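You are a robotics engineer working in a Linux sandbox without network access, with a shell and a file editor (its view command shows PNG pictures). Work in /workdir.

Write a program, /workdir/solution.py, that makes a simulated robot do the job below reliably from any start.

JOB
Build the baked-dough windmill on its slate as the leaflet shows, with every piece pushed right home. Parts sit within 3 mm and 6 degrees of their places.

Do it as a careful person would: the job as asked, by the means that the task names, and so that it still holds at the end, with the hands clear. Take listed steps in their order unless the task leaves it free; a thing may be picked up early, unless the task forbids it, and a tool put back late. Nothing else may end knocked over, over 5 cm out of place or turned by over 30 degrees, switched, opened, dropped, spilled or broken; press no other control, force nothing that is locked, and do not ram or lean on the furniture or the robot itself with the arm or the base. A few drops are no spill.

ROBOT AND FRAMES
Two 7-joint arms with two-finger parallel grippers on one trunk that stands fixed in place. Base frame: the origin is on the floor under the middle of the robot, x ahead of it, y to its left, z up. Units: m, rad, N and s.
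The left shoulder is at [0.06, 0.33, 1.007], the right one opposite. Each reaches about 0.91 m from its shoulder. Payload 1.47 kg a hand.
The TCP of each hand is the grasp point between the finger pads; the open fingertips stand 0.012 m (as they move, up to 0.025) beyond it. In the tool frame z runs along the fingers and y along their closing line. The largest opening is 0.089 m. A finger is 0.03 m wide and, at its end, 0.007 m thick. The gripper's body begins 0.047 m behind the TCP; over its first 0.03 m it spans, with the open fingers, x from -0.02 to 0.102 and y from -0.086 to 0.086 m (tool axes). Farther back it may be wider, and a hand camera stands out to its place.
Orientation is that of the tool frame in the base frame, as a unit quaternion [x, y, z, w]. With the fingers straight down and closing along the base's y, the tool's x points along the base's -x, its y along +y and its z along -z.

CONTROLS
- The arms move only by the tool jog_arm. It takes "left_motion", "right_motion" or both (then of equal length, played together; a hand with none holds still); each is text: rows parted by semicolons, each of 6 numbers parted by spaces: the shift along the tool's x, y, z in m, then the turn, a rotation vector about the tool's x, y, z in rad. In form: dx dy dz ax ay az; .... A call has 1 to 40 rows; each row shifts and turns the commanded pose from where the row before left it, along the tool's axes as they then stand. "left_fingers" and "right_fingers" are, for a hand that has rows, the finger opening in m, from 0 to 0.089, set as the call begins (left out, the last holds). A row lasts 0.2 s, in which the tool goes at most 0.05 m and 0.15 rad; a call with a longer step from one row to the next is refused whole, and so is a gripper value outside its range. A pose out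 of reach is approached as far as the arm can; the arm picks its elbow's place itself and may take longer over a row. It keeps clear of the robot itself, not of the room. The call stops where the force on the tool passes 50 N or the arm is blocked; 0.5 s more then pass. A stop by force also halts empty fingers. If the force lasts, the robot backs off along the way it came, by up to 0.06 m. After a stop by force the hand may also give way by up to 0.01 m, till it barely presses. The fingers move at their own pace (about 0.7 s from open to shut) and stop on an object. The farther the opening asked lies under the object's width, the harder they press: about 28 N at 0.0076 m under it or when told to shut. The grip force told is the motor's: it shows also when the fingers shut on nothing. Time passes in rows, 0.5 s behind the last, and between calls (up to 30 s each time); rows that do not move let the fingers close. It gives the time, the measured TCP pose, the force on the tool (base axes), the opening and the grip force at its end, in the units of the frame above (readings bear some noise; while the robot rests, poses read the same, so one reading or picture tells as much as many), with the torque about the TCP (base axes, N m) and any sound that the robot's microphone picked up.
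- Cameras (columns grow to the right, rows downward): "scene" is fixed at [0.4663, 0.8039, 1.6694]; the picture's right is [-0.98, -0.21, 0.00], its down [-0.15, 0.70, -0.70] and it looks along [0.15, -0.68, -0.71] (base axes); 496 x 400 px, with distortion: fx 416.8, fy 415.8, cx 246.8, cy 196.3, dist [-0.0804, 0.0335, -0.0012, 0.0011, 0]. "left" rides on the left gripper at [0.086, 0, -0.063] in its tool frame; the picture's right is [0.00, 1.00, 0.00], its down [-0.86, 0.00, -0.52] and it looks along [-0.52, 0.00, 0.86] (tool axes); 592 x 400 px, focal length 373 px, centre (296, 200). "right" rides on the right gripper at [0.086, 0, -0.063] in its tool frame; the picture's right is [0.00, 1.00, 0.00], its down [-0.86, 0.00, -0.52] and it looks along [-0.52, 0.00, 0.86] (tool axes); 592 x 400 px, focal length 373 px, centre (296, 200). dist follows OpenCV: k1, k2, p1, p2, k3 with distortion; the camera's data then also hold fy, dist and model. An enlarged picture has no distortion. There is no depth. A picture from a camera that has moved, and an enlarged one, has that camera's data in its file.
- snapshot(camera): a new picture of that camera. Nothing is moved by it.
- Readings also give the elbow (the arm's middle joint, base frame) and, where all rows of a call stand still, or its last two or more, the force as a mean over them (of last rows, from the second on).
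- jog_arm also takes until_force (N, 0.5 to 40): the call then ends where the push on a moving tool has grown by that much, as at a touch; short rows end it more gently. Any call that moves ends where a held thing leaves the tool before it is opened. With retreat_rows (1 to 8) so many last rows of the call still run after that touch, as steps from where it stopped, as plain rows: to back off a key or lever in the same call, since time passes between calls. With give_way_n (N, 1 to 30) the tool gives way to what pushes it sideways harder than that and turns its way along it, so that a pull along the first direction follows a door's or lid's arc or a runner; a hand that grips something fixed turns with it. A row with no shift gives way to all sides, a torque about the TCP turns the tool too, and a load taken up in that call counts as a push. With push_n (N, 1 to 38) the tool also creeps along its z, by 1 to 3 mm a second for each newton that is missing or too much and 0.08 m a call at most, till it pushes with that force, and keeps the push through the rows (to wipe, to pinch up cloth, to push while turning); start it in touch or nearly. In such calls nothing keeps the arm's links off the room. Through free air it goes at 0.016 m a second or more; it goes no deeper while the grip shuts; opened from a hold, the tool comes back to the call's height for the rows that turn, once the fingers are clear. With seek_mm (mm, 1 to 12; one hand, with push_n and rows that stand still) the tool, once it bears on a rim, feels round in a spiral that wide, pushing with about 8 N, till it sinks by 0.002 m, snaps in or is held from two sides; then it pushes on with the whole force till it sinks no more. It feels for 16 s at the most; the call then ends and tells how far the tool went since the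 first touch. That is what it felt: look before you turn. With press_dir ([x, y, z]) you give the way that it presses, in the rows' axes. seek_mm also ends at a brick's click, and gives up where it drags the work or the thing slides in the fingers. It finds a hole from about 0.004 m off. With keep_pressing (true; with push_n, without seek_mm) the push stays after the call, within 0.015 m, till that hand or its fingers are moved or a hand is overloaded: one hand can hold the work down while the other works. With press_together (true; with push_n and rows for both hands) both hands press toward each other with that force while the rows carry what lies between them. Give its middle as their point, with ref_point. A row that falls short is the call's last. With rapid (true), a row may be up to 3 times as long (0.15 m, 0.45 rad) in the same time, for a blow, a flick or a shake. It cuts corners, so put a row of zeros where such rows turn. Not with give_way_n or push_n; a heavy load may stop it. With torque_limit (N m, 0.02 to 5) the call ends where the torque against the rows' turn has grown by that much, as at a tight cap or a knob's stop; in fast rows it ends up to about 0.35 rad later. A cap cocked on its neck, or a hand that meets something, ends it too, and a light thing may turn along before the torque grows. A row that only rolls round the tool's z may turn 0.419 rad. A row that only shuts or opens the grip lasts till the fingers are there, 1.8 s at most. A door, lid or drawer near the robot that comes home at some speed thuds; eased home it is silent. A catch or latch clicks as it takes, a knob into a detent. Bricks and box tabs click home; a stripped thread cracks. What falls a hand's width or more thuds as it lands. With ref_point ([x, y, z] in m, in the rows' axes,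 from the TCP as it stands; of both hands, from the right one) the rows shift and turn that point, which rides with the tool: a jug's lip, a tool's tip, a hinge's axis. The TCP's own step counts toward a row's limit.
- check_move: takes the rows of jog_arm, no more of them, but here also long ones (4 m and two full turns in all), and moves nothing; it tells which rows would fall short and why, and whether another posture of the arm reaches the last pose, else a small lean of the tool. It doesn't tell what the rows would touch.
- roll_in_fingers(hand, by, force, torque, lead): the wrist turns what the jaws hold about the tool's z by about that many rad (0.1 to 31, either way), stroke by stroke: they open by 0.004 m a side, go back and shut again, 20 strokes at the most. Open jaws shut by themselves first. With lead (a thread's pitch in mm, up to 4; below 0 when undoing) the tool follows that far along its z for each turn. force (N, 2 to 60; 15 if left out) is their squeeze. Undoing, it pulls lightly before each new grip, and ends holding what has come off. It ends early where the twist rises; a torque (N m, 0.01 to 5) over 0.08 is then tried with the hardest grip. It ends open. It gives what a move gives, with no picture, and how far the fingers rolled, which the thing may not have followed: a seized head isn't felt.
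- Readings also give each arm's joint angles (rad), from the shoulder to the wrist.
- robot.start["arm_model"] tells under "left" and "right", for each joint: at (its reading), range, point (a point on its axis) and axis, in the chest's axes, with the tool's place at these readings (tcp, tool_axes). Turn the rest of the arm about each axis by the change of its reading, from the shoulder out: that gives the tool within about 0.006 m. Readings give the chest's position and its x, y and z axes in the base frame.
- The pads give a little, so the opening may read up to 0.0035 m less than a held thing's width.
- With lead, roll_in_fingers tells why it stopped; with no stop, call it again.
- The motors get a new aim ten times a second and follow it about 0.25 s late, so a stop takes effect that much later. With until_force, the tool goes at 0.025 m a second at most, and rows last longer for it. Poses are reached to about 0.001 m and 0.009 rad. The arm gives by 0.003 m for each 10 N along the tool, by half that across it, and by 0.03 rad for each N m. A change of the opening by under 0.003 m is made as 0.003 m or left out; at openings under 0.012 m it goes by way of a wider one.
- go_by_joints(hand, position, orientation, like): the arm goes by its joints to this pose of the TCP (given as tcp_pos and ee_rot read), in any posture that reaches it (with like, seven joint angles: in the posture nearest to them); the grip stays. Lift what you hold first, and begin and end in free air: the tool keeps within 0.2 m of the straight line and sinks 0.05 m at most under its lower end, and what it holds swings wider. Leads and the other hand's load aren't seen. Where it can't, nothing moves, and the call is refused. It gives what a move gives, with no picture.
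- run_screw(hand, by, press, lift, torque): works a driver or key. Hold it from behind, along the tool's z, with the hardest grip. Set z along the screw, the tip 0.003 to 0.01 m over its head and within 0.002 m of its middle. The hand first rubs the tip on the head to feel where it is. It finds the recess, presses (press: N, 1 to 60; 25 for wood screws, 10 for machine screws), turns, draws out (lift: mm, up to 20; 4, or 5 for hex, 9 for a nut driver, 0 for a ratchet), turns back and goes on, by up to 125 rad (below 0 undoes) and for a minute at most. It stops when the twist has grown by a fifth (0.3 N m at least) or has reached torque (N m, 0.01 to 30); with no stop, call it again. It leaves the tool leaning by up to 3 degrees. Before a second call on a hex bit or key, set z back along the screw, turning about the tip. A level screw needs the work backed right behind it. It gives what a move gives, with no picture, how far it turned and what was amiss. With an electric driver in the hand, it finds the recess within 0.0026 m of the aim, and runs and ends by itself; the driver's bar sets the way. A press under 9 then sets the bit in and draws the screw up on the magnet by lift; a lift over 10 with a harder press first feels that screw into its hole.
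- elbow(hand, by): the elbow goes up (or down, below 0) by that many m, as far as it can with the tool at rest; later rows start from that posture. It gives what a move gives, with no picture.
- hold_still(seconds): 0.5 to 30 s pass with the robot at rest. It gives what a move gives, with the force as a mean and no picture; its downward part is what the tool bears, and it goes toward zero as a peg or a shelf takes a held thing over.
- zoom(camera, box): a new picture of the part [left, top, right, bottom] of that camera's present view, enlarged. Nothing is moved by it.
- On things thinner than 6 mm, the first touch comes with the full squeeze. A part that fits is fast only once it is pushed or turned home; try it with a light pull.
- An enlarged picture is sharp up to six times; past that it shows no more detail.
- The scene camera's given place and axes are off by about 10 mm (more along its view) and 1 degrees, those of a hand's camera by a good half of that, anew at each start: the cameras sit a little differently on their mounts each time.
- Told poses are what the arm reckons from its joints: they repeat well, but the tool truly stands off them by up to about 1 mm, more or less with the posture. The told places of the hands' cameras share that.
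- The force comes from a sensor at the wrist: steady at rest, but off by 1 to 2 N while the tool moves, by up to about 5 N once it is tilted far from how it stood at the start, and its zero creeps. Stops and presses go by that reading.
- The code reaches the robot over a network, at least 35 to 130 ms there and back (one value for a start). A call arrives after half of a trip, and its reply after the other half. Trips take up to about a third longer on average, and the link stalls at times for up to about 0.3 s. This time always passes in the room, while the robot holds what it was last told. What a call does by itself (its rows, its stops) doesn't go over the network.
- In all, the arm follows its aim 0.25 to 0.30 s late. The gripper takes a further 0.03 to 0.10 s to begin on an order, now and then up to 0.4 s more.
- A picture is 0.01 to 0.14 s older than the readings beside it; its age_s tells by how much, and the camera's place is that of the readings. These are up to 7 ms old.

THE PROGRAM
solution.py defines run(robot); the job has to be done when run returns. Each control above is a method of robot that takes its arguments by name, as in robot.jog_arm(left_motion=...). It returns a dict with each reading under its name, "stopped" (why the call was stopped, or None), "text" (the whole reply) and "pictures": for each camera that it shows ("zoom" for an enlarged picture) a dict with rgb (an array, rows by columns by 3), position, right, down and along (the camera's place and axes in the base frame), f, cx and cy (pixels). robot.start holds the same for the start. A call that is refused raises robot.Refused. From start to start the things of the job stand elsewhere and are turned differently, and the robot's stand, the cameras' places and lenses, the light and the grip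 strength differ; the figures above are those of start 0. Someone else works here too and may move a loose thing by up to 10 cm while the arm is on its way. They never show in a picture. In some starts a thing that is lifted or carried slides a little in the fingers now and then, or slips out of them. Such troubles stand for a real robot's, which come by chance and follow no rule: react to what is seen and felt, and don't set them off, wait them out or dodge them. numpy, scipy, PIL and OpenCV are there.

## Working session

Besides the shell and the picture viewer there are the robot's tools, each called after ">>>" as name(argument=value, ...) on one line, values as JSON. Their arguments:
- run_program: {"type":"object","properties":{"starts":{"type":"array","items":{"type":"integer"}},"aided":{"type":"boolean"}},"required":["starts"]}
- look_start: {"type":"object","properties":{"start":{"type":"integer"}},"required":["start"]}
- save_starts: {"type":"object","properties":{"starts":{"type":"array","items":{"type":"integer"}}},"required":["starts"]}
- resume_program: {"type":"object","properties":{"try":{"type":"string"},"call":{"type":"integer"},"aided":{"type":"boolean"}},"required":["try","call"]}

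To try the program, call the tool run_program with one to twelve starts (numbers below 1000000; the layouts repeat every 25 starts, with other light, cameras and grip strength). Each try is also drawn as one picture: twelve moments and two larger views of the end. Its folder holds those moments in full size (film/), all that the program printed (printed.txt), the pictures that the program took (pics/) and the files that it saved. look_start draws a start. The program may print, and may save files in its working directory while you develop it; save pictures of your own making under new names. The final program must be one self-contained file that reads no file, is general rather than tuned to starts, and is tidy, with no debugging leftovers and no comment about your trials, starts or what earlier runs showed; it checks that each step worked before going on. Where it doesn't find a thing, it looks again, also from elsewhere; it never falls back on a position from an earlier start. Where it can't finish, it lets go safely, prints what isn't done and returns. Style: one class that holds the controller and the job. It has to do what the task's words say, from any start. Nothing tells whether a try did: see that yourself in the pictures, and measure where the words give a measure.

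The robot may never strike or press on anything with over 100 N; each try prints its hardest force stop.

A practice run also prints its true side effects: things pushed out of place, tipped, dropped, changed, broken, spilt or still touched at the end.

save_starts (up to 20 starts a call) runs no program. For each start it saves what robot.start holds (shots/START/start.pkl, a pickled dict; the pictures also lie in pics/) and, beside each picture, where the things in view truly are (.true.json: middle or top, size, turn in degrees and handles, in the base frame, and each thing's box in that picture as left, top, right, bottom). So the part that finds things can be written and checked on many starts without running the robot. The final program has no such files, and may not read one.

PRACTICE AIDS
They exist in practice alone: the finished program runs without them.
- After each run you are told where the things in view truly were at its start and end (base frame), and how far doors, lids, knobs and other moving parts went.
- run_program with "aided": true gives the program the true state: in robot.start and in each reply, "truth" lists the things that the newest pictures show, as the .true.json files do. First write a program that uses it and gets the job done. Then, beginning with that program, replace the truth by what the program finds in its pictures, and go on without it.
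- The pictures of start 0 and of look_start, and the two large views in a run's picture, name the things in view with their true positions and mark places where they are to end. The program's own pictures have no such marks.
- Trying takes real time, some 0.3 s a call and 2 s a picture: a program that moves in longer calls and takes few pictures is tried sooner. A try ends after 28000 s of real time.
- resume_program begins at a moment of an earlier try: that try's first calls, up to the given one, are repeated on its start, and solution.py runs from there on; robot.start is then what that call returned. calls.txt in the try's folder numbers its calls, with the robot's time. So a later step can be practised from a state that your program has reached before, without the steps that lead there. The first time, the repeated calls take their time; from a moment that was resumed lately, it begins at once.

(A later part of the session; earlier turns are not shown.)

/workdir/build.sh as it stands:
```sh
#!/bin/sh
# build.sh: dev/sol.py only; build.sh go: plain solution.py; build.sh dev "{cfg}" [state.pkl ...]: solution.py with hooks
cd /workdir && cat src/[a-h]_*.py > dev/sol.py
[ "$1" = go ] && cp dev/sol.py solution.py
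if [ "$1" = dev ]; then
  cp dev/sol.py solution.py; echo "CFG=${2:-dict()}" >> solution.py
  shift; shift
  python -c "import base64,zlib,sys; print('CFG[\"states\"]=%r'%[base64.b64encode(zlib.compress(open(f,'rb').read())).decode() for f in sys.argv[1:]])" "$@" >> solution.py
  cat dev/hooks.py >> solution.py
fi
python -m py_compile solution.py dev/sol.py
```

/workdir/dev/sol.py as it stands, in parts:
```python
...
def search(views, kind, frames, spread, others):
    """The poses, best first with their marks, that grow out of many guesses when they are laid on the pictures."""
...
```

```bash
cd /workdir && ls runs/030_start236/*.pkl | sed 's/.*\///' | tr '\n' ' ' | cut -c1-1500; echo; cat dev/g1.py; cat dev/r.py; cat dev/hooks.py
```

```text
s0004_cal.pkl s0021_cal.pkl s0039_survey.pkl s0043_mount.pkl s0043_route.pkl s0045_spot.pkl s0055_reg.pkl s0063_mount.pkl s0063_reg.pkl s0063_route.pkl s0067_spot.pkl s0078_reg.pkl s0086_mount.pkl s0086_reg.pkl s0086_route.pkl s0091_spot.pkl s0100_reg.pkl s0108_mount.pkl s0108_reg.pkl s0108_route.pkl s0111_spot.pkl s0120_reg.pkl s0125_reg.pkl s0128_reg.pkl s0136_mount.pkl s0136_reg.pkl s0136_route.pkl s0141_spot.pkl s0151_reg.pkl s0159_mount.pkl s0159_reg.pkl s0159_route.pkl s0163_spot.pkl s0173_reg.pkl s0181_mount.pkl s0181_reg.pkl s0181_route.pkl s0186_spot.pkl s0196_route.pkl s0201_spot.pkl s0210_reg.pkl s0218_mount.pkl s0218_reg.pkl s0218_route.pkl s0222_spot.pkl s0232_reg.pkl s0235_reg.pkl s0243_mount.pkl s0243_reg.pkl s0243_route.pkl s0247_spot.pkl s0257_reg.pkl s0265_mount.pkl s0265_reg.pkl s0265_route.pkl s0269_spot.pkl s0279_reg.pkl s0287_mount.pkl s0287_reg.pkl s0287_route.pkl s0291_spot.pkl s0300_reg.pkl s0308_mount.pkl s0308_reg.pkl s0308_route.pkl s0313_spot.pkl s0322_reg.pkl s0330_mount.pkl s0330_reg.pkl s0330_route.pkl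 s0333_spot.pkl s0342_reg.pkl s0350_mount.pkl s0350_reg.pkl s0350_route.pkl s0355_spot.pkl s0364_reg.pkl s0367_reg.pkl s0375_mount.pkl s0375_reg.pkl s0375_route.pkl s0379_spot.pkl s0391_hunt.pkl s0398_hunt.pkl s0405_hunt.pkl s0405_route.pkl s0408_spot.pkl s0421_hunt.pkl s0421_route.pkl s0424_spot.pkl s0433_reg.pkl s0436_reg.pkl s0444_reg.pkl s0450_mount.pkl s0450_reg.pkl s0450_route.pkl s0453_spot.pkl s0462_reg.pkl s0470_reg.pkl s0476_mount.pkl s0

# overlay of register results: g1.py run/sNNNN_reg.pkl ... [-2 second views only] [-r raw]
from r import *
CAP=[]
H=open('dev/hooks.py').read(); SPY=SimpleNamespace(truth=[]); LOG=print
exec(H[H.index('def vs_truth'):H.index('def wrap(')]); exec(H[H.index('def a_reg'):H.index("wrap('register'")])
_ag=sol.agreement
def ag(seen,frames): CAP.extend(zip(seen,frames)); return _ag(seen,frames)
sol.agreement=ag
def overlay(v,scale=1.6,raw=False):
    im=cv2.resize((255*(v.rgb/255.)**.75).astype(np.uint8),None,fx=scale,fy=scale,interpolation=cv2.INTER_CUBIC)
    for k,(s,f) in enumerate([c for c in CAP if c[0].view is v and len(c[0].points) and not raw]):
        uv,n=projected(v,apply(f,s.points),s.along@f[:3,:3].T); off,cl=nearest_edges(v,uv,n,1.5); good=cl*np.exp(-(off/1.3)**2)>.3
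        for u,g in zip(uv,good): cv2.circle(im,tuple(np.round(((u+.5)*scale-.5)*16).astype(int)),14,(0,255,255) if g else (255,0,255),-1,cv2.LINE_AA,4)
    return im
if __name__=='__main__':
    ims=[]
    for p in [a for a in sys.argv[1:] if a[0]!='-']:
        w,V,s=world(p); th=[w.all[i] for i in s['i']]; CAP.clear()
        about,lee,*more=s['args'] if 'args' in s else (w.middle(th[-1]),[IN_HAND if th[-1].hand else LOOSE])
        if 'args' not in s: th=th[-1:]
        SPY.truth=s['truth']; more=more or [8]; a_reg(w,w.register(V,about,th,lee,*more),0,0,V,about,th,lee,*more)
        ims+=[overlay(v,raw='-r' in sys.argv) for v in V['-2' in sys.argv:]]
    sheet(ims,2)
# replay helpers
import sys,pickle,time,json,glob; sys.path.insert(0,'dev')
from sol import *
from PIL import Image
exec(open('dev/hooks.py').read().split("def dump(")[0])
class Dummy:
    class Refused(Exception): pass
    start=pickle.load(open('shots/1/start.pkl','rb'))
_K=kit()
import sol; sol.kit=lambda:_K
def world(path):
    s=pickle.load(open(path,'rb')); w=Windmill(Dummy); restore(w,s); w.now=s['now']; d=path.rsplit('/',1)[0]
    V=[]; calls=[int(l.split()[0]) for l in open(d+'/calls.txt') if l.split()[-1] in('snapshot','zoom')] if glob.glob(d+'/calls.txt') else [4,7,9,11,13,15,17,19,21,25,27,29,31,33,35,37,39]
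    files=sorted((f for f in glob.glob(d+'/pics/*.png') if '/000_' not in f),key=lambda f:int(f.rsplit('/',1)[1].split('_')[0])); files=dict(zip(calls[::-1],files[::-1]))
    for i in s.get('views',[]):
        f=files[i['n']]; p=json.load(open(f[:-3]+'json')); p['rgb']=np.array(Image.open(f).convert('RGB'))
        pl=i['place'] if 'place' in i else np.array(w.now[i['hand']+'_tcp_pos']) if path.endswith(('reg.pkl','spot.pkl')) and 0 else (framed(p['position'],p['right'],p['down'],p['along'])@inv(CAMERA))[:3,3]
        v=view_of(p,i['hand'],pl+w.lenses[i['hand']].shift,i['opening'],w.lenses); v.screens.append((gripper(*[round(i['oo']/MM)]*2),i['other'],2*MM)); v.rgb=p['rgb']; V.append(v)
    w.all=[w.base,w.rack,w.board]+w.pieces
    return w,V,s
def draw(v,items,scale=1.5,crop=None,gamma=0.75,colour=(0,255,255)):
    im=cv2.resize((255*(v.rgb/255.)**gamma).astype(np.uint8),None,fx=scale,fy=scale,interpolation=cv2.INTER_CUBIC); allp=[]
    for form,frame,others in items:
        s=sighting(v,form,frame,others)
        if not len(s.points): continue
        uv=pixels(v,apply(inv(camera(v))@frame,s.points)); allp.append(uv)
        for u in uv: cv2.circle(im,tuple(np.round(((u+.5)*scale-.5)*16).astype(int)),11,colour,-1,cv2.LINE_AA,4)
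    if crop and allp:
        c=(np.vstack(allp).min(0)+np.vstack(allp).max(0))/2*scale; im=cv2.getRectSubPix(im,crop,tuple(map(float,c)))
    elif crop: im=np.zeros((crop[1],crop[0],3),np.uint8)
    return im
def sheet(ims,cols,name='dev/v.png'):
    ims=[cv2.resize(i,ims[0].shape[1::-1]) for i in ims]; ims=list(ims)+[np.zeros_like(ims[0])]*(-len(ims)%cols)
    cv2.imwrite(name,np.vstack([np.hstack(ims[i:i+cols]) for i in range(0,len(ims),cols)])[...,::-1])
def terr(w,t,T):
    c=[(length(w.middle(t)-x['centre']),x) for x in T or [] if TN.get(x['name'],x['name'])==t.name]
    return min(c,key=lambda a:a[0]) if c else (None,None)


# ======== DEV HOOKS
import pickle, time, traceback, base64, zlib
np.set_printoptions(precision=1, suppress=True, linewidth=200)
TN={'little flour sack':'flour sack','large tower storey':'large storey','medium tower storey':'medium storey','small tower storey':'small storey','dark windmill roof':'roof','windmill base':'base','square axle':'axle','hub ring':'hub cap','dark sail cross-arm':'dark sail','light sail cross-arm':'light sail','slotted drying block':'rack'}
CFG=globals().get('CFG',{}); UPRIGHT=CFG.get('upright',UPRIGHT)
class Spy:
    def __init__(s,robot,n=0):
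        s.r=robot; s.n=n; s.start=robot.start; s.Refused=robot.Refused; s.truth=robot.start.get('truth',[]); s.t=robot.start['time_s']
    def __getattr__(s,name):
        f=getattr(s.r,name)
        def call(**kw):
            s.n+=1
            try: out=f(**kw)
            except s.Refused as e: LOG('REFUSED',name,e); raise
            s.t=out.get('time_s',s.t)
            if out.get('pictures') and 'truth' in out: s.truth=out['truth']
            h='left' if 'left_motion' in kw else 'right'
            if out.get('stopped') or 'until_force' in kw: LOG('STOP' if out.get('stopped') else 'free',(out['stopped'] or '')[:CFG.get('cut',0)] if 'as much as was asked' in (out['stopped'] or '') else out['stopped'] or '',np.array(out[h+'_tcp_pos'])*1000,'F',out[h+'_force'],'M',out[h+'_moment'])
            extra=[l for l in out.get('text','').split('\n') if l and not l.startswith(('left_','right_','chest','time_s','left joints','right joints','stopped'))] if name in('jog_arm','go_by_joints') else []
            if extra: LOG('TEXT',extra)
            return out
        return call
SPY=None; T0=time.time(); DEPTH=[0]
def LOG(*a):
    with open('log.txt','a') as f: print(f'{SPY.n:4d} {SPY.t:5.0f}s '+' '*DEPTH[0],*a,file=f)
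def state_of(w):
    al=[w.base,w.rack,w.board]+w.pieces
    return dict(things=[{k:v for k,v in vars(t).items() if k not in('kind','form','seat')} for t in al],board=None if w.board.form is None else w.board.form.corners,lenses={h:dict(vars(l)) for h,l in w.lenses.items()},
                now={k:v for k,v in w.now.items() if k not in('pictures','truth','arm_model')},built=[next(i for i,t in enumerate(al) if t is b) for b in w.built],n=SPY.n if SPY else 0,arms=w.arms,truth=SPY.truth if SPY else [])
def restore(w,s):
    al=[w.base,w.rack,w.board]+w.pieces
    for t,d in zip(al,s['things']): vars(t).update(d)
    if s['board'] is not None: w.board.form=shape([solid(s['board']/MM,'board')],spacing=6)
    for h,l in s['lenses'].items(): vars(w.lenses[h]).update(l)
    w.built=[al[i] for i in s['built']]; w.arms=s['arms']
    for h,a in w.arms.items():
        if not hasattr(a,'rightmost'): a.rightmost=apply(w.board.frame,w.board.form.corners)[:,1].min()-0.27 if w.board.form is not None else -0.62
    for t,(name,carrier,place,depth) in zip(w.built[1:],leaflet()): t.seat=SimpleNamespace(parent=next(b for b in w.built if b.name==carrier),place=place,depth=depth*MM)
def dump(w,tag,**kw):
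    pickle.dump(dict(state_of(w),**kw),open(f's{SPY.n:04d}_{tag}.pkl','wb'))
def vinfo(views): return [v.info for v in views]
def idx(w,t): return next(i for i,x in enumerate([w.base,w.rack,w.board]+w.pieces) if x is t)
def vs_truth(w,t):
    if t.frame is None: return ''
    c=[(length(w.middle(t)-x['centre']),x) for x in SPY.truth if TN.get(x['name'],x['name'])==t.name]
    if not c: return ''
    x=min(c,key=lambda a:a[0])[1]
    bt=[y for y in SPY.truth if y['name']=='windmill base']; d=w.middle(w.base)-bt[0]['centre'] if bt and t is not w.base else 0
    return f"err {(w.middle(t)-x['centre']-d)*1000} y{np.degrees(np.arctan2(t.frame[1,0],t.frame[0,0])):.1f}/{x['yaw']:.0f} t{np.degrees(np.arccos(np.clip(t.frame[2,2],-1,1))):.1f}/{x['tilt']}"
def wrap(name,before=None,after=None):
    f=getattr(Windmill,name)
    def g(w,*a,**k):
        t=time.process_time(); b=before(w,*a,**k) if before else None; DEPTH[0]+=1
        try: r=f(w,*a,**k)
        except RuntimeError as e: DEPTH[0]-=1; LOG('!!',name,e); raise
        DEPTH[0]-=1
        if after: after(w,r,b,f'[{time.process_time()-t:.1f}s]',*a,**k)
        return r
    setattr(Windmill,name,g)
def a_look(w,v,b,t,hand,*a,**k): v.info=dict(n=SPY.n,hand=hand,place=w.tool(hand)[:3,3]-w.lenses[hand].shift,opening=v.opening,other=w.tool(OTHER[hand]),oo=w.opening(OTHER[hand]))
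wrap('look',None,a_look)
wrap('find_base',None,lambda w,r,b,t:LOG('base',w.base.frame[:3,3],vs_truth(w,w.base),t))
wrap('calibrate',lambda w,h:dump(w,'cal'),lambda w,r,b,t,h:LOG('calibrated',h,w.lenses[h].mount[:3,3]*1000,turn_of(w.lenses[h].mount)*1000,w.lenses[h].shift*1000,vs_truth(w,w.base),t))
def b_hunt(w,th,views,st,sp):
    if th.name=='gallery deck' and th.frame is None: dump(w,'survey',views=vinfo(views),truth0=SPY.start.get('truth'))
    elif th.frame is not None: dump(w,'hunt',views=vinfo(views),i=idx(w,th),stances=st,spots=sp)
wrap('hunt',b_hunt,lambda w,r,b,t,th,*a:LOG('hunt',th.name,round(th.mark,2),w.middle(th)*1000,vs_truth(w,th),t))
wrap('tell_apart',lambda w,a,b:a.frame,lambda w,r,b,t,a,o:LOG('tell_apart swapped',a.frame is not b,vs_truth(w,a)))
wrap('seek',lambda w,th:LOG('seek',th.name))
def b_spot(w,th,views): dump(w,'spot',views=vinfo(views),i=idx(w,th)); return th.frame
wrap('spot',b_spot,lambda w,r,b,t,th,v:LOG('spot',th.name,round(refine(v,th.form,th.frame,NEARLY,(),w.screens(th))[1],2),'moved',np.array(offset(th.kind,th.frame,b))*[1000,57.3],vs_truth(w,th),t))
LAST=[0]
def b_reg(w,views,about,things,leeways,*a):
    if LAST[0]!=SPY.n: LAST[0]=SPY.n; dump(w,'reg',views=vinfo(views),i=[idx(w,t) for t in things],args=(about,leeways,*a))
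def a_reg(w,r,b,t,views,about,things,*a):
    moved,frames,marks=r.moved,r.frames,r.marks; o=f'reg{len(views)}/{a[1] if len(a)==2 else "t"} mill {marks[0]:.2f} {(apply(moved,about)-about)*1000}{np.degrees(turn_of(moved))}'
    for th,f,m in zip(things,frames,marks[1:]):
        g=f if th.hand else inv(moved)@f; R=w.tool(th.hand)[:3,:3] if th.hand else np.eye(3)
        o+=f' | {th.name} {m:.2f} {(apply(g,th.form.middle)-w.middle(th))@R*1000}{np.degrees(turn_of(g@inv(th.frame)))@R} '+vs_truth(w,SimpleNamespace(**dict(vars(th),frame=inv(moved)@f)))
    LOG(o)
wrap('register',b_reg,a_reg)
def b_route(w,th,seat,*a,**k): dump(w,'route',i=idx(w,th))
wrap('route',b_route,lambda w,p,b,t,th,*a,**k:LOG('route NONE',t) if not p else LOG('route',th.name,p.hand,'final' if p.target.seat is a[0] else 'SLOT' if p.target.seat else 'REST',round(p.cost,2),'w',round(p.width*1000),'z src',(p.start@p.tool)[:3,2].round(2).tolist(),'dst',(p.goal@p.tool)[:3,2].round(2).tolist(),t))
wrap('pick',None,lambda w,r,b,t,th,p:LOG('picked',r,'o',w.opening(p.hand),'F',w.now[p.hand+'_finger_force'],t))
def b_let(w,h):
    th=w.load(h); LOG('let go',th and th.name,w.now[h+'_force'],w.now['stopped'] and 'by force',th and w.middle(th)*1000)
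wrap('let_go',b_let)
wrap('watch',None,lambda w,r,b,t,h,*a:LOG('watch',r,(w.tool(OTHER[h])@CAMERA)[:3,2],t))
wrap('verify',None,lambda w,r,b,t,th,*a:LOG('VERIFIED',th.name,vs_truth(w,th),'local',apply(inv(w.base.frame),w.middle(th))*1000))
def b_mount(w,name,*a):
    dump(w,'mount'); LOG('==== MOUNT',name,f'real {time.time()-T0:.0f}')
    if len(w.built)-1>=CFG.get('stop',99) or len(w.built)-1 in CFG.get('stops',()): raise SystemExit
wrap('mount',b_mount)
for nm in ('travel','insert','set_down'): wrap(nm)
wrap('check_base',lambda w:LOG('check_base'),lambda w,r,b,t:LOG('base',round(w.base.mark,2),w.base.frame[:3,3]*1000,round(w.askew(),1),vs_truth(w,w.base),t))
wrap('swivel',lambda w,c:(dump(w,'swivel'),LOG('SWIVEL',c*1000)))
wrap('route_aside',None,lambda w,p,b,t,th:p and LOG('aside',th.name,p.hand,round(p.cost,2),apply(p.goal,th.form.middle)*1000,t))
for nm in ('put_away','abandon','draw_out'): wrap(nm,lambda w,t,nm=nm:LOG(nm,t.name))
def a_sight(w,r,b,t,eyes,th,*a,**k):
    if not r: return LOG('short NONE')
    e=w.short_of(th,r); LOG('short',e[:3]*1000,np.degrees(e[3:]),np.array(r.marks)*10,'home',(r.home@th.grasp)[:3,3]*1000,t)
wrap('felt',None,lambda w,r,b,t,h:LOG('felt',r.tolist(),w.tool(h)[:3,3]*1000))
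def true_off(w):
    b=[y for y in SPY.truth if y['name']=='windmill base']; o=''
    for t in w.built[11:]:
        c=[x for x in SPY.truth if TN.get(x['name'],x['name'])==t.name]
        mine=(w.middle(t)-apply(w.due(t),t.form.middle))*1000
        o+=f" {t.name[:3]} {mine[0]:.1f},{mine[1]:.1f}"
        if b and c: d=(np.array(c[0]['centre'])-b[0]['centre']-apply(w.due(t),t.form.middle)+w.middle(w.base))*1000; o+=f"/{d[0]:.0f},{d[1]:.0f}"
    return o
wrap('gauge',None,lambda w,r,b,t:LOG('GAUGE',r[:2]*1000,true_off(w),t))
wrap('plumb',None,lambda w,r,b,t,*a:LOG('PLUMB',r,t))
wrap('close_on',None,lambda w,r,b,t,th,p:p.rise[2]==MM and LOG('PLUMB hold',p.hand,round(p.width*1000),round(p.cost,1),(p.start@p.tool)[:3,2].round(2).tolist(),'o',w.opening(p.hand),'F',w.now[p.hand+'_finger_force'],w.now[p.hand+'_force']))
wrap('slide_in',None,lambda w,r,b,t,*a:LOG('slide_in',r))
wrap('sight',None,a_sight)
_mount=Windmill.mount
def soft_mount(w,name,*a):
    try: _mount(w,name,*a)
    except RuntimeError as e:
        if name not in CFG.get('optional',()): raise
        print('SKIPPED',name); w.finish()
Windmill.mount=soft_mount
def run(robot):
    global SPY
    sts=[pickle.loads(zlib.decompress(base64.b64decode(x))) for x in CFG.get('states',[])]
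    st=min(sts,key=lambda x:abs(x['now']['time_s']-robot.start['time_s'])) if sts and robot.start['time_s']>1 else None
    SPY=Spy(robot,st['n'] if st else 0)
    if st: SPY.start=dict(robot.start,**st['now'],arm_model=None,pictures={h:dict(f=l['focal']) for h,l in st['lenses'].items()}); globals()['arm_model']=lambda s,h: st['arms'][h]
    w=Windmill(SPY)
    if st:
        restore(w,st); w.survey=lambda:None; full=leaflet(); mount=w.mount; skip=[1+max([i for i,l in enumerate(full) if any(b.name==l[0] for b in w.built) and (i==0 or full[i-1][0]!=l[0] or sum(b.name==l[0] for b in w.built)>1)],default=-1)]
        def m(*a):
            if skip[0]: skip[0]-=1
            else: mount(*a)
        w.mount=m
    try: w.build()
    except SystemExit: pass
    except Exception: LOG(traceback.format_exc()); print(traceback.format_exc()[-600:])
    LOG('END',len(w.built)-1,f'real {time.time()-T0:.0f}'); dump(w,'end')
```

```bash
cd /workdir && python - <<'E'
import glob,re,collections
D=collections.defaultdict(list)
for f in sorted(glob.glob('runs/02[4-9]*/log.txt')+glob.glob('runs/030*/log.txt')):
    L=open(f).read().split('\n')
    for i,l in enumerate(L):
        m=re.search(r'VERIFIED (.*?)  local',l)
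        if m:
            ms=[]
            for k in (1,2):
                mm=re.search(r'\| '+m[1]+r' (\d\.\d\d)',L[i-k])
                if mm: ms.append(float(mm[1]))
            if ms: D[m[1]].append((max(ms),f.split('/')[1][:3]+'_'+f.split('/')[1][9:]))
for k,v in D.items():
    v.sort(); print(k,len(v),'median',v[len(v)//2][0],v[:5])
E
```

```text
finial 39 median 0.84 [(0.66, '030_227'), (0.71, '029_208'), (0.74, '026_152'), (0.75, '030_234'), (0.78, '025_144')]
axle 40 median 0.76 [(0.68, '029_204'), (0.69, '024_136'), (0.71, '024_128'), (0.71, '024_130'), (0.73, '024_131')]
dark sail 40 median 0.6 [(0.53, '029_204'), (0.57, '024_128'), (0.57, '024_136'), (0.57, '024_138'), (0.57, '025_144')]
light sail 40 median 0.59 [(0.44, '024_128'), (0.5, '025_141'), (0.5, '029_204'), (0.53, '024_130'), (0.54, '024_138')]
hub cap 40 median 0.56 [(0.42, '029_204'), (0.51, '029_210'), (0.52, '024_131'), (0.52, '024_138'), (0.52, '025_148')]
two-window wall 25 median 0.68 [(0.58, '030_243'), (0.59, '029_204'), (0.6, '029_204'), (0.6, '029_210'), (0.62, '030_227')]
door wall 20 median 0.67 [(0.6, '029_204'), (0.6, '029_208'), (0.63, '029_210'), (0.63, '030_227'), (0.63, '030_236')]
one-window wall 40 median 0.7 [(0.59, '029_208'), (0.6, '029_204'), (0.6, '029_210'), (0.61, '029_201'), (0.62, '030_231')]
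flour sack 40 median 0.76 [(0.67, '029_204'), (0.7, '029_201'), (0.7, '030_238'), (0.71, '030_243'), (0.72, '029_203')]
doorstep 20 median 0.74 [(0.42, '030_236'), (0.61, '030_238'), (0.62, '029_204'), (0.62, '029_210'), (0.64, '029_201')]
wheat sheaf 20 median 0.63 [(0.58, '029_207'), (0.58, '030_227'), (0.59, '029_201'), (0.59, '029_208'), (0.59, '030_231')]
picket fence 40 median 0.6 [(0.51, '030_227'), (0.54, '029_204'), (0.57, '029_204'), (0.57, '029_208'), (0.57, '029_210')]
gallery deck 20 median 0.74 [(0.72, '029_204'), (0.72, '030_241'), (0.73, '029_201'), (0.73, '029_205'), (0.73, '029_208')]
large storey 20 median 0.7 [(0.64, '029_204'), (0.65, '029_208'), (0.65, '030_227'), (0.66, '029_201'), (0.67, '030_240')]
medium storey 20 median 0.66 [(0.57, '029_204'), (0.63, '030_238'), (0.63, '030_241'), (0.63, '030_243'), (0.64, '029_208')]
small storey 20 median 0.71 [(0.64, '030_243'), (0.66, '029_208'), (0.68, '029_204'), (0.68, '029_205'), (0.68, '029_212')]
roof 20 median 0.73 [(0.68, '030_227'), (0.69, '029_204'), (0.69, '029_208'), (0.69, '030_234'), (0.7, '029_201')]
```

```bash
cd /workdir && export OMP_NUM_THREADS=1 && ./build.sh && python dev/g1.py runs/030_start236/s0210_reg.pkl runs/030_start236/s0218_reg.pkl -r
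```

```text
reg2/8 mill 0.63 [-0.2 -0.2  0.5][-0.  -0.1  0.1] | doorstep 0.77 [ 0.2  0.1 -0.9][-0.1 -0.  -0.1] 
reg4/8 mill 0.72 [ 0.6 -0.1 -0.5][-0.1 -0.2 -0. ] | doorstep 0.41 [-0.9 -0.7  0.3][-3.4 -0.2 -4.3] 
```

View /workdir/dev/v.png

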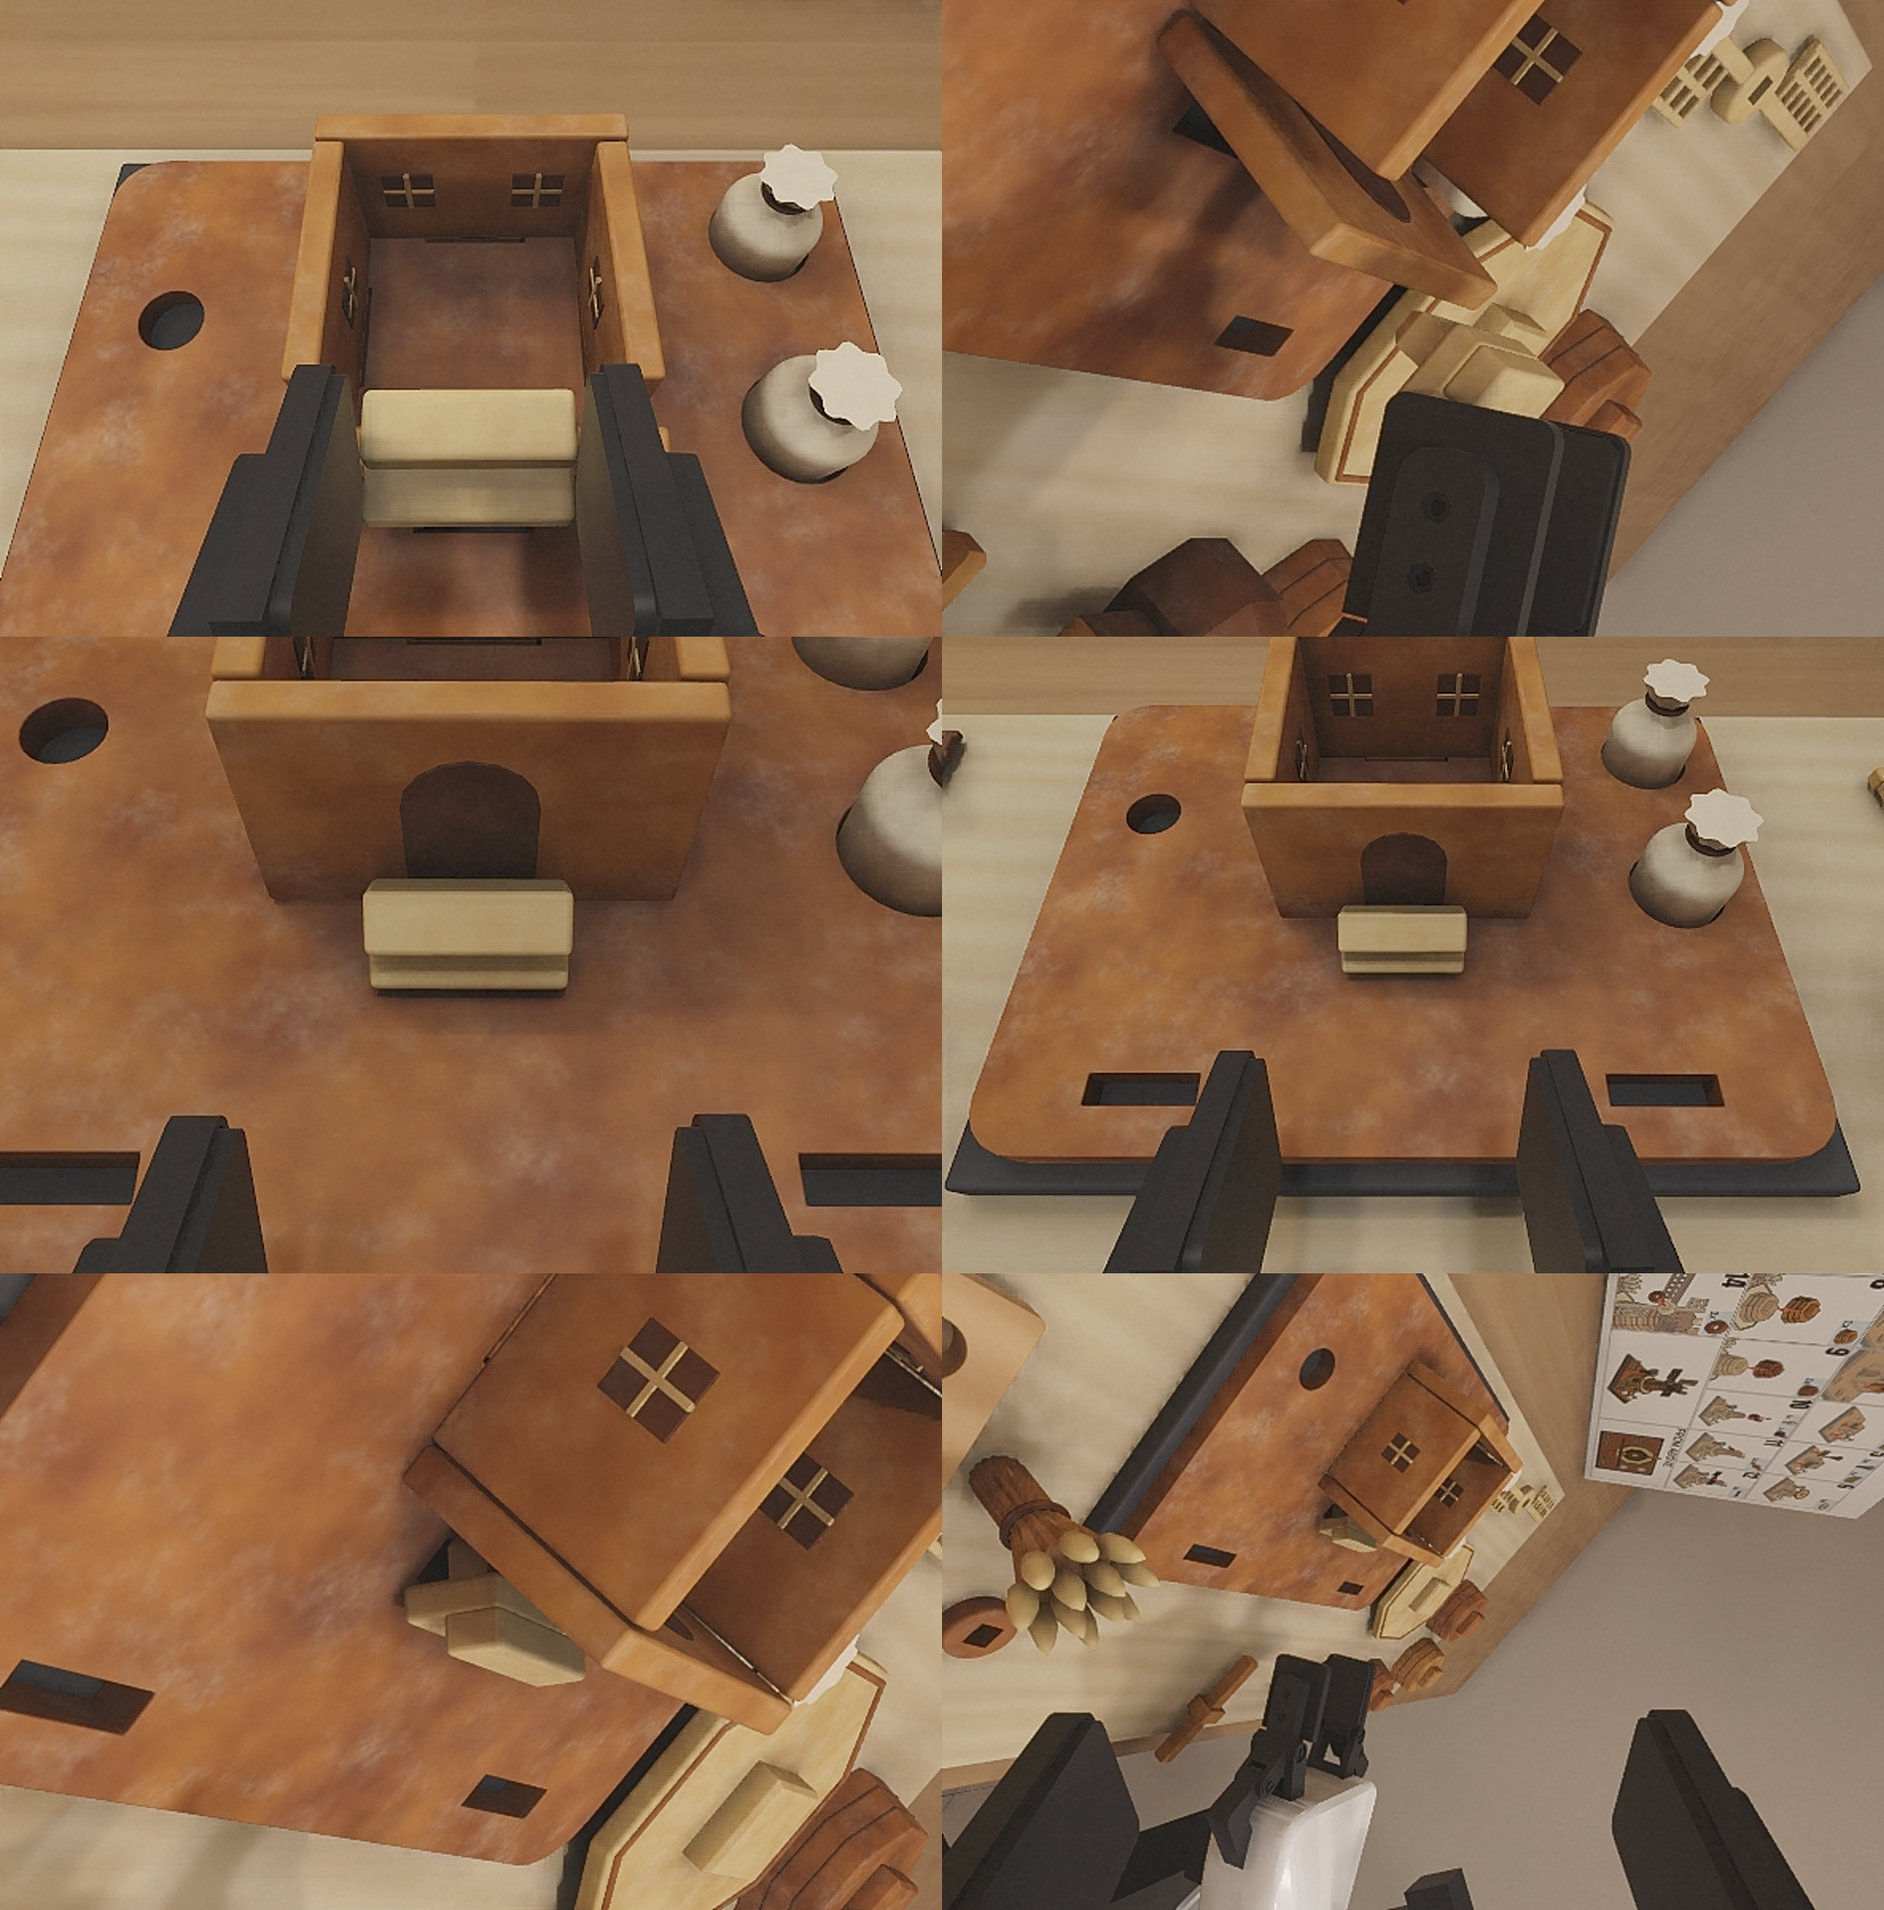

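```bash
cd /workdir; sed -n 1,345p src/g_main.py
```

```text
# ---------------------------------------------------------------- the job

HANDS = ('left', 'right')
OTHER = {'left': 'right', 'right': 'left'}
SIDE = {'left': 1, 'right': -1}
PARKED = {hand: pose([0.36, 0.5 * side, 1.08], Z * side * 25 * DEG) @ spin(Y, -20) @ spin(X, 180) for hand, side in SIDE.items()}
ABOVE_ALL = TABLE + 0.1
ELBOW_ROOM = 0.27
HOVER = 18 * MM
LIFT = 30 * MM
FOUND = 0.3
SURE = 0.42
CLEAR = 0.48
TRIES = 10
TIPPING = 0.9
UPRIGHT = 1.2 * MM
SWEEP = 0.165
IN_SLOTS = 66 * MM
FLAT = np.array([5 * MM, 5 * MM, 0.25 * MM, 0.003, 0.003, 0.3])
NEARLY = np.array([1.5 * MM, 1.5 * MM, 0.25 * MM, 0.005, 0.005, 0.03])
FREE = np.array([5 * MM, 5 * MM, 2 * MM, 0.2, 0.2, 0.3])
ASTRIDE = np.array([8 * MM, 8 * MM, 4 * MM, 0.08, 0.08, 0.04])
IN_HAND = np.array([1.5 * MM, 0.4 * MM, 1.5 * MM, 0.008, 0.012, 0.015])
SLID = np.array([7 * MM, 0.5 * MM, 5 * MM, 0.02, 0.15, 0.05])
TWISTED = np.array([1.5 * MM, 0.5 * MM, 1.5 * MM, 0.025, 0.04, 0.04])
MISTOLD = np.array([2.5 * MM, 2.5 * MM, 2 * MM, 0.004, 0.004, 0.007])
SEATED = np.array([MM, MM, 0.3 * MM, 0.003, 0.003, 0.02])
HUNG = np.array([1.5 * MM, 1.5 * MM, 1.5 * MM, 0.015, 0.015, 0.015])
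LOOSE = np.array([3 * MM, 3 * MM, 3 * MM, 0.015, 0.015, 0.03])
DITHER = 0.7 * MM * np.array([0 * X, 1.5 * Z, X - 1.5 * Z, -X, Y, -Y])
PLAINEST_FIRST = ('gallery deck', 'dark sail', 'roof', 'large storey', 'medium storey', 'small storey', 'light sail', 'two-window wall',
                  'door wall', 'one-window wall', 'picket fence', 'wheat sheaf', 'axle', 'hub cap', 'flour sack', 'doorstep', 'finial')


class Windmill:
    """Drives both arms and builds the mill. A step that goes wrong raises RuntimeError and is tried anew."""

    def __init__(self, robot):
        self.robot, self.now = robot, robot.start
        self.arms = {hand: arm_model(robot.start, hand) for hand in HANDS}
        self.lenses = {hand: SimpleNamespace(mount=np.eye(4), shift=np.zeros(3), dough=USUAL_DOUGH, focal=robot.start['pictures'][hand]['f'])
                       for hand in HANDS}
        self.kit = kit()
        self.base, self.rack, self.board = self.thing('base'), self.thing('rack'), self.thing('board')
        self.pieces = [self.thing(name) for name, *_ in leaflet()]
        self.built, self.reserved, self.jolted = [self.base], np.zeros((0, 2)), False

    def thing(self, name):
        kind = self.kit.get(name)
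        return SimpleNamespace(name=name, kind=kind, form=kind and kind.form, frame=None, mark=0, studied=False, doubts=0, hand=None, grasp=None, width=None, seat=None)

    # ------------------------------------------------------------ the room

    def things(self, *but):
        return [t for t in (self.board, self.rack, self.base, *self.pieces) if t.frame is not None and not any(t is b for b in but)]

    def supports(self):
        return [t for t in (self.board, self.rack, self.base) if t.frame is not None]

    def load(self, hand):
        return next((t for t in self.pieces if t.hand == hand), None)

    def middle(self, thing):
        return apply(thing.frame, thing.form.middle)

    def cloud(self, *but):
        return np.vstack([np.zeros((0, 3))] + [apply(t.frame, t.form.cloud) for t in self.things(*but)])

    def screens(self, *but):
        """What may hide a thing from a camera."""
        return [(t.form, t.frame, -0.7 * MM if t is self.board or t is self.rack or t is self.base else MM) for t in self.things(*but)]

    def ground(self, spots):
        """The height of the table, board, rack or base at spots."""
        heights = np.full(spots.shape[:-1], TABLE)
        for top in self.supports():
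            half = top.form.corners.max(axis=0)[:2] - 2 * MM
            over = np.all(np.abs((spots - top.frame[:2, 3]) @ top.frame[:2, :2]) < half, axis=-1)
            heights = np.where(over, np.maximum(heights, top.frame[2, 3]), heights)
        return heights

    def back(self):
        """How far ahead the leaflet's stand may begin."""
        return max([apply(t.frame, t.form.corners)[:, 0].max() for t in self.supports()], default=0.8) + 15 * MM

    def headroom(self, form, frame):
        """The room that a shape leaves to the ground (counted twice) and to the leaning leaflet."""
        corners = apply(frame, form.corners)
        return min(2 * (corners[:, 2] - self.ground(corners[:, :2])).min(), (self.back() + 0.27 * (corners[:, 2] - TABLE) - corners[:, 0]).min())

    # ------------------------------------------------------------ moving

    def tool(self, hand):
        return pose(self.now[hand + '_tcp_pos'] + self.lenses[hand].shift, Rotation.from_quat(self.now[hand + '_ee_rot']).as_rotvec())

    def angles(self, hand):
        return np.array([self.now[hand + '_joint angles']])

    def opening(self, hand):
        return self.now[hand + '_opening']

    def move(self, hand, path=(), opening=None, rest=2, **options):
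        """Leads a hand through poses, one a row; tells whether it got to their end without a stop."""
        poses = [self.tool(hand), *path]
        poses = np.array(poses + poses[-1:] * rest)
        steps = inv(poses[:-1]) @ poses[1:]
        rows = [' '.join(f'{value:.6f}' for value in row) for row in np.column_stack([steps[:, :3, 3], turn_of(steps)])]
        if opening is not None:
            options[hand + '_fingers'] = float(np.clip(opening, 0, 0.089))
        for first in range(0, len(rows), 40):
            self.now = self.robot.jog_arm(**{hand + '_motion': '; '.join(rows[first:first + 40])}, **options)
            if self.now['stopped']:
                break
        load = self.load(hand)
        if load:
            load.frame = self.tool(hand) @ load.grasp
            if not self.gripping(hand):
                load.hand, place = None, self.middle(load)
                load.frame = shifted(load.frame, Z * (self.ground(place[:2]) + 0.01 - place[2]))
                self.lose(load, 'slipped out')
        return not self.now['stopped']

    def glide(self, hand, goal, stride=0.02, **options):
        return self.move(hand, straight(self.tool(hand), goal, stride), **options)

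    def gripping(self, hand):
        return self.now[hand + '_finger_force'] > 2

    def room_at(self, hand, tools, opening):
        """For each tool pose in turn: the clearance of the hand with its load, and their lowest point."""
        load, spans = self.load(hand), [round(value / MM) for value in (self.opening(hand), opening or self.opening(hand))]
        cloud = self.cloud(load)
        for tool in tools:
            bodies = [(gripper(max(spans), min(spans)), tool)] + ([(load.form, tool @ load.grasp)] if load else [])
            yield (min(min(nearness(*body, cloud), self.headroom(*body)) for body in bodies),
                   min(apply(frame, form.corners)[:, 2].min() for form, frame in bodies))

    def apart(self, hand, postures):
        """Which postures keep an arm well away from the other."""
        other = limbs(self.arms[OTHER[hand]], self.angles(OTHER[hand]))[0]
        return length(limbs(self.arms[hand], postures)[:, :, None] - other).min(axis=(1, 2)) > 0.17

    def ways(self, hand, goal, opening):
        """Paths to a pose that keep clear of all things, the shortest first: straight, or up, across and down."""
        arm, ends = self.arms[hand], (self.tool(hand), goal)
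        rooms = [room for room, _ in self.room_at(hand, ends, opening)]
        if length((goal - ends[0])[:3, 3]) < 0.08 and length(turn_of(inv(ends[0]) @ goal)) < 0.5:
            if all(room > min(*rooms, 0.02) - 2 * MM for room, _ in self.room_at(hand, straight(*ends, 0.01), opening)):
                yield straight(*ends)
        shifts = np.array([(-back, 0, up) for up in (0, 0.03, 0.06, 0.1, 0.15, 0.2, 0.26) for back in (0, 0.05, 0.12)])
        vias = [shifted(end, shifts) for end in ends]
        reached = [np.flatnonzero(np.isfinite(effort(arm, via)) | (length(shifts) == 0)) for via in vias]

        @lru_cache(maxsize=None)
        def open_exit(end, index):
            path = straight(ends[end], vias[end][index], 0.012)
            needs = np.minimum(0.02, min(rooms[end], 3 * MM) - MM + 0.25 * length((path - ends[end])[:, :3, 3]))
            found = list(self.room_at(hand, path, opening))
            return all(room > need for (room, _), need in zip(found, needs)) and found[-1][0] > 0.02 and found[-1][1] > ABOVE_ALL

        for first, last in sorted(product(*reached), key=lambda pair: np.abs(shifts[list(pair)]).sum()):
            if open_exit(0, first) and open_exit(1, last):
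                across = swing(arm, vias[0][first], vias[1][last])
                fine = np.vstack([straight(a, b, 0.02) for a, b in zip(across, across[1:])] + [across[:1]])
                if all(room > 0.02 and low > ABOVE_ALL - 0.01 for room, low in self.room_at(hand, fine[RANDOM.permutation(len(fine))], opening)):
                    yield np.vstack([straight(ends[0], vias[0][first]), [vias[0][first]], across, [vias[1][last]], straight(vias[1][last], goal, 0.025)])

    def reach(self, hand, goal, opening=None):
        """Takes a hand to a pose if there is a way; tells whether there was."""
        for path in islice(self.ways(hand, goal, opening), 8):
            postures = postures_along(self.arms[hand], self.angles(hand), path)
            if postures is not None and self.apart(hand, postures).all():
                if not self.move(hand, path, opening) or length((self.tool(hand) - goal)[:3, 3]) > 0.015:
                    raise RuntimeError(f'the {hand} arm was held up on its way')
                return True
        return False

    def travel(self, hand, goal, opening=None):
        if not self.reach(hand, goal, opening):
            self.park(OTHER[hand])
            self.park(hand)
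            if not self.reach(hand, goal, opening):
                raise RuntimeError(f'there is no way for the {hand} hand')

    def drift(self, hand):
        return np.abs(posture(self.arms[hand], self.tool(hand)[None])[0] - self.angles(hand)).max()

    def park(self, hand):
        """Takes a hand out of the way, with its elbow up."""
        goal = PARKED[hand]
        away = length((self.tool(hand) - goal)[:3, 3]) > 0.02
        if away and self.base.frame is not None and self.reach(hand, goal):
            away = False
        elif away and self.tool(hand)[2, 3] < 1:
            self.glide(hand, shifted(self.tool(hand), [-0.03, 0, 1.03 - self.tool(hand)[2, 3]]))
        if away or self.drift(hand) > 0.2:
            self.now = self.robot.go_by_joints(hand=hand, position=(goal[:3, 3] - self.lenses[hand].shift).tolist(),
                                               like=posture(self.arms[hand], goal[None])[0][0].tolist(),
                                               orientation=Rotation.from_matrix(goal[:3, :3]).as_quat().tolist())

    # ------------------------------------------------------------ looking

    def look(self, hand, target=None, field=0.1):
        """A picture from a hand; with a target, enlarged to about that field (m from top to bottom) around it."""
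        lens, whole = self.lenses[hand], np.array([592, 400])
        if target is None:
            picture = self.robot.snapshot(camera=hand)['pictures'][hand]
        else:
            point = apply(inv(self.tool(hand) @ CAMERA @ lens.mount), target)
            half = whole * np.clip(field * lens.focal / point[2] / whole[1], 0.17, 1) / 2
            centre = np.clip(whole / 2 + lens.focal * point[:2] / point[2], half, whole - half)
            picture = self.robot.zoom(camera=hand, box=np.rint([*(centre - half), *(centre + half)]).astype(int).tolist())['pictures']['zoom']
        view = view_of(picture, hand, self.tool(hand)[:3, 3], self.opening(hand), self.lenses)
        view.screens.append((gripper(*[round(self.opening(OTHER[hand]) / MM)] * 2), self.tool(OTHER[hand]), 2 * MM))
        return view

    def aim(self, hand, points, distance, costs, wrist=None, but=()):
        """Brings a hand's camera to see points, from the cheapest direction that is free; tells whether there was one."""
        arm, target = self.arms[hand], np.mean(points, axis=0)
        ways = np.flatnonzero(costs < 3.5)
        tools = viewpoints(target, SPHERE[ways], distance)
        flat = tools.reshape(-1, 4, 4)
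        postures, _ = posture(arm, flat)
        turning = 0.1 * np.abs(postures - self.angles(hand)).sum(axis=1) if wrist is None else 1.5 * np.abs(postures[:, 6] - wrist)
        fit = (apply(flat, gripper(89, 89).corners)[..., 2].min(axis=1) > ABOVE_ALL + 0.005) & self.apart(hand, postures)
        totals = np.where(fit, effort(arm, flat) + turning, np.inf).reshape(len(ways), -1) + costs[ways, None]
        screens = self.screens(*but) + [(gripper(*[round(self.opening(OTHER[hand]) / MM)] * 2), self.tool(OTHER[hand]), 0)]
        for row, way in zip(totals, SPHERE[ways]):
            if row.min() < totals.min() + 4:
                row += 4 * np.mean(np.any([hides(form, apply(inv(frame), points), apply(inv(frame), target - distance * way), margin)
                                           for form, frame, margin in screens], axis=0))
        order = np.argsort(totals, axis=None)[:min(400, np.isfinite(totals).sum())]
        clear = (tool for tool, (room, _) in zip(flat[order], self.room_at(hand, flat[order], 0.089)) if room > 0.025)
        return any(self.reach(hand, tool, None if self.load(hand) else 0.089) for tool in islice(clear, 0, 40, 8))

    def overview(self, hand, target, heading=0, slant=0, distance=0.33, wrist=0):
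        """A list of one picture of a place, or of none where the hand cannot get it in view."""
        return [self.look(hand)] if self.aim(hand, [target], distance, slanting(heading, slant), wrist, self.things()) else []

    def find_base(self):
        """Finds the base in a picture from high up."""
        kind = self.base.kind
        for hand, target in (('left', (0.64, 0.03)), ('right', (0.64, -0.1)), ('left', (0.55, 0.25)), ('right', (0.55, -0.3))):
            self.park(OTHER[hand])
            views = [] if self.load(hand) else self.overview(hand, np.array([*target, TABLE]), distance=0.48)
            if views:
                spots = spots_within(np.subtract(target, 0.22), np.add(target, 0.22), grain(kind.form)).reshape(-1, 1, 2)
                frames = np.float32(pose(np.insert(spots, 2, TABLE + 0.034, axis=2))) @ np.float32(headings(kind, np.eye(4)))
                mark, frame = search(views, kind, frames.reshape(-1, 4, 4), [8 * MM, 8 * MM, 10 * MM, 0.015, 0.015, 0.1], [])[0]
                if mark > FOUND:
                    return self.base_at(levelled(frame, TABLE + 0.034))
        raise RuntimeError('the base is not to be seen')

    def check_base(self):
        """Takes the place of the base anew, looking far and wide if it is not about where it was."""
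        hand = 'right' if self.load('left') else 'left'
        for lost in (False, True):
            if lost:
                self.find_base()
            self.park(OTHER[hand])
            views = [view for heading in (-70, 70) for view in self.overview(hand, self.base.frame[:3, 3], heading, 20)]
            frame, self.base.mark, _ = refine(views, self.base.form, self.base.frame, FLAT, (24, 12, 8, 5, 3, 2), self.screens(self.base))
            if self.base.mark > FOUND:
                return self.base_at(levelled(frame, self.base.frame[2, 3]))
        raise RuntimeError('the base does not look as it should')

    def base_at(self, frame):
        """Notes a new pose of the base, and takes what is built on it along."""
        for thing in self.built[1:]:
            thing.frame = frame @ inv(self.base.frame) @ thing.frame
        self.base.frame = frame

    def calibrate(self, hand):
        """Finds from the base and the fingers how a camera truly sits and how it shows the dough."""
        start, form, lens = self.base.frame, self.base.form, self.lenses[hand]
        views = [view for wrist in (-1.3, 0, 1.3) for view in self.overview(hand, start[:3, 3], distance=0.31, wrist=wrist)]
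        spread = np.concatenate([[8 * MM] * 3, [0.015] * 3, [10 * MM, 10 * MM, 2 * MM, 0.002, 0.002, 0.05], *[[0.5 * MM] * 3 + [0.001] * 3] * len(views)])

        def placing(numbers):
            back, frame = inv(pose(numbers[:3], numbers[3:6])), nudged(start, start[:3, 3], numbers[6:12])
            slips = numbers[12:].reshape(-1, 2, 3)
            return [back @ inv(view.told @ pose(*slip)) @ frame for view, slip in zip(views, slips)] + [back @ inv(CAMERA)] * len(views)

        numbers, frame = np.zeros(len(spread)), start
        for reaches, own in (((32, 12, 8, 6), []), ((5, 3, 2), []), ((8, 6, 4, 3), views), ((2, 1.5), views)):
            seen = [sighting(view, form, frame, view.screens) for view in views]
            numbers = adjust(seen + [finger_sighting(view) for view in own], placing, spread, reaches, numbers)
            lens.mount, frame = pose(numbers[:3], numbers[3:6]), nudged(start, start[:3, 3], numbers[6:12])
        self.base.mark = agreement(seen, placing(numbers))[0]
        if len(views) < 2 or self.base.mark < FOUND:
            lens.mount = np.eye(4)
            raise RuntimeError(f'the {hand} camera does not show the base where it should be')
        lens.dough = np.median(np.vstack([rgb[colours == 'brown'] for rgb, colours in (colours_seen(v, form, frame, []) for v in views)]), axis=0)
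        if hand == HANDS[0]:
            self.base_at(levelled(frame, start[2, 3]))
        lens.shift = (self.base.frame - frame)[:3, 3]
        views[1].told = shifted(views[1].told, lens.shift)
        return views[1:2]

    def scan(self, hand):
        """Pictures of a hand's half of the board, from above and from aslant."""
        side, views = SIDE[hand], []
        for back, out, heading, slant in ((0.19, 0.08, 0, 0), (0.1, 0.3, 60, 45), (0, 0.31, 0, 0), (0.18, 0.35, 0, 0), (0.12, 0.27, -70, 45)):
            views += self.overview(hand, self.base.frame[:3, 3] + [-back, out * side, -0.02], heading * side, slant)
        self.park(hand)
        return views

    def survey(self):
        """Calibrates both cameras and finds everything."""
        views = []
        for hand in HANDS:
            self.park(hand)
        self.find_base()
        for hand in HANDS:
            views += self.calibrate(hand) + self.scan(hand)
        self.board.form, self.board.frame = find_board(views, self.base.frame[:2, 3], TABLE + 0.012)
        self.arms['right'].rightmost = apply(self.board.frame, self.board.form.corners)[:, 1].min() - ELBOW_ROOM
        self.find_rack(views)
        self.find_pieces(views)
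        for thing in self.pieces:
            with suppress(RuntimeError):
                self.make_sure_of(thing)
        self.tell_apart(*self.pieces[:2])

    def find_rack(self, views):
        kind, spots = self.rack.kind, self.spots(grain(self.rack.form))
        self.rack.frame = None
        spots = spots[np.all([np.isclose(self.ground(spots + 0.08 * way), on_board(spots)) for way in SPHERE[240:260, :2]], axis=0)]
        frames = lying(kind.form, headings(kind, np.eye(4)), spots, on_board)
        self.rack.frame = levelled(search(views, kind, frames, FLAT, self.screens() + [(self.base.form, self.base.frame, MM)])[0][1], TABLE + 0.026)

    def find_pieces(self, views):
        for thing in sorted(self.pieces, key=lambda t: PLAINEST_FIRST.index(t.name)):
            usual = {'doorstep': thing.kind.stances, 'axle': [upright(X)]}.get(thing.name, [np.eye(4)])
            spots = self.spots(grain(thing.form))
            self.hunt(thing, views, usual, spots[self.ground(spots) < self.base.frame[2, 3]])

    def spots(self, step, around=None, within=np.inf):
        """A grid over the board and the table beside it."""
        corners = apply(self.board.frame, self.board.form.corners)[:, :2]
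        spots = spots_within(corners.min(axis=0) - [0.05, 0.1], corners.max(axis=0) + [0.03, 0.1], step).reshape(-1, 2)
        return spots if around is None else spots[length(spots - around[:2]) < within]
```

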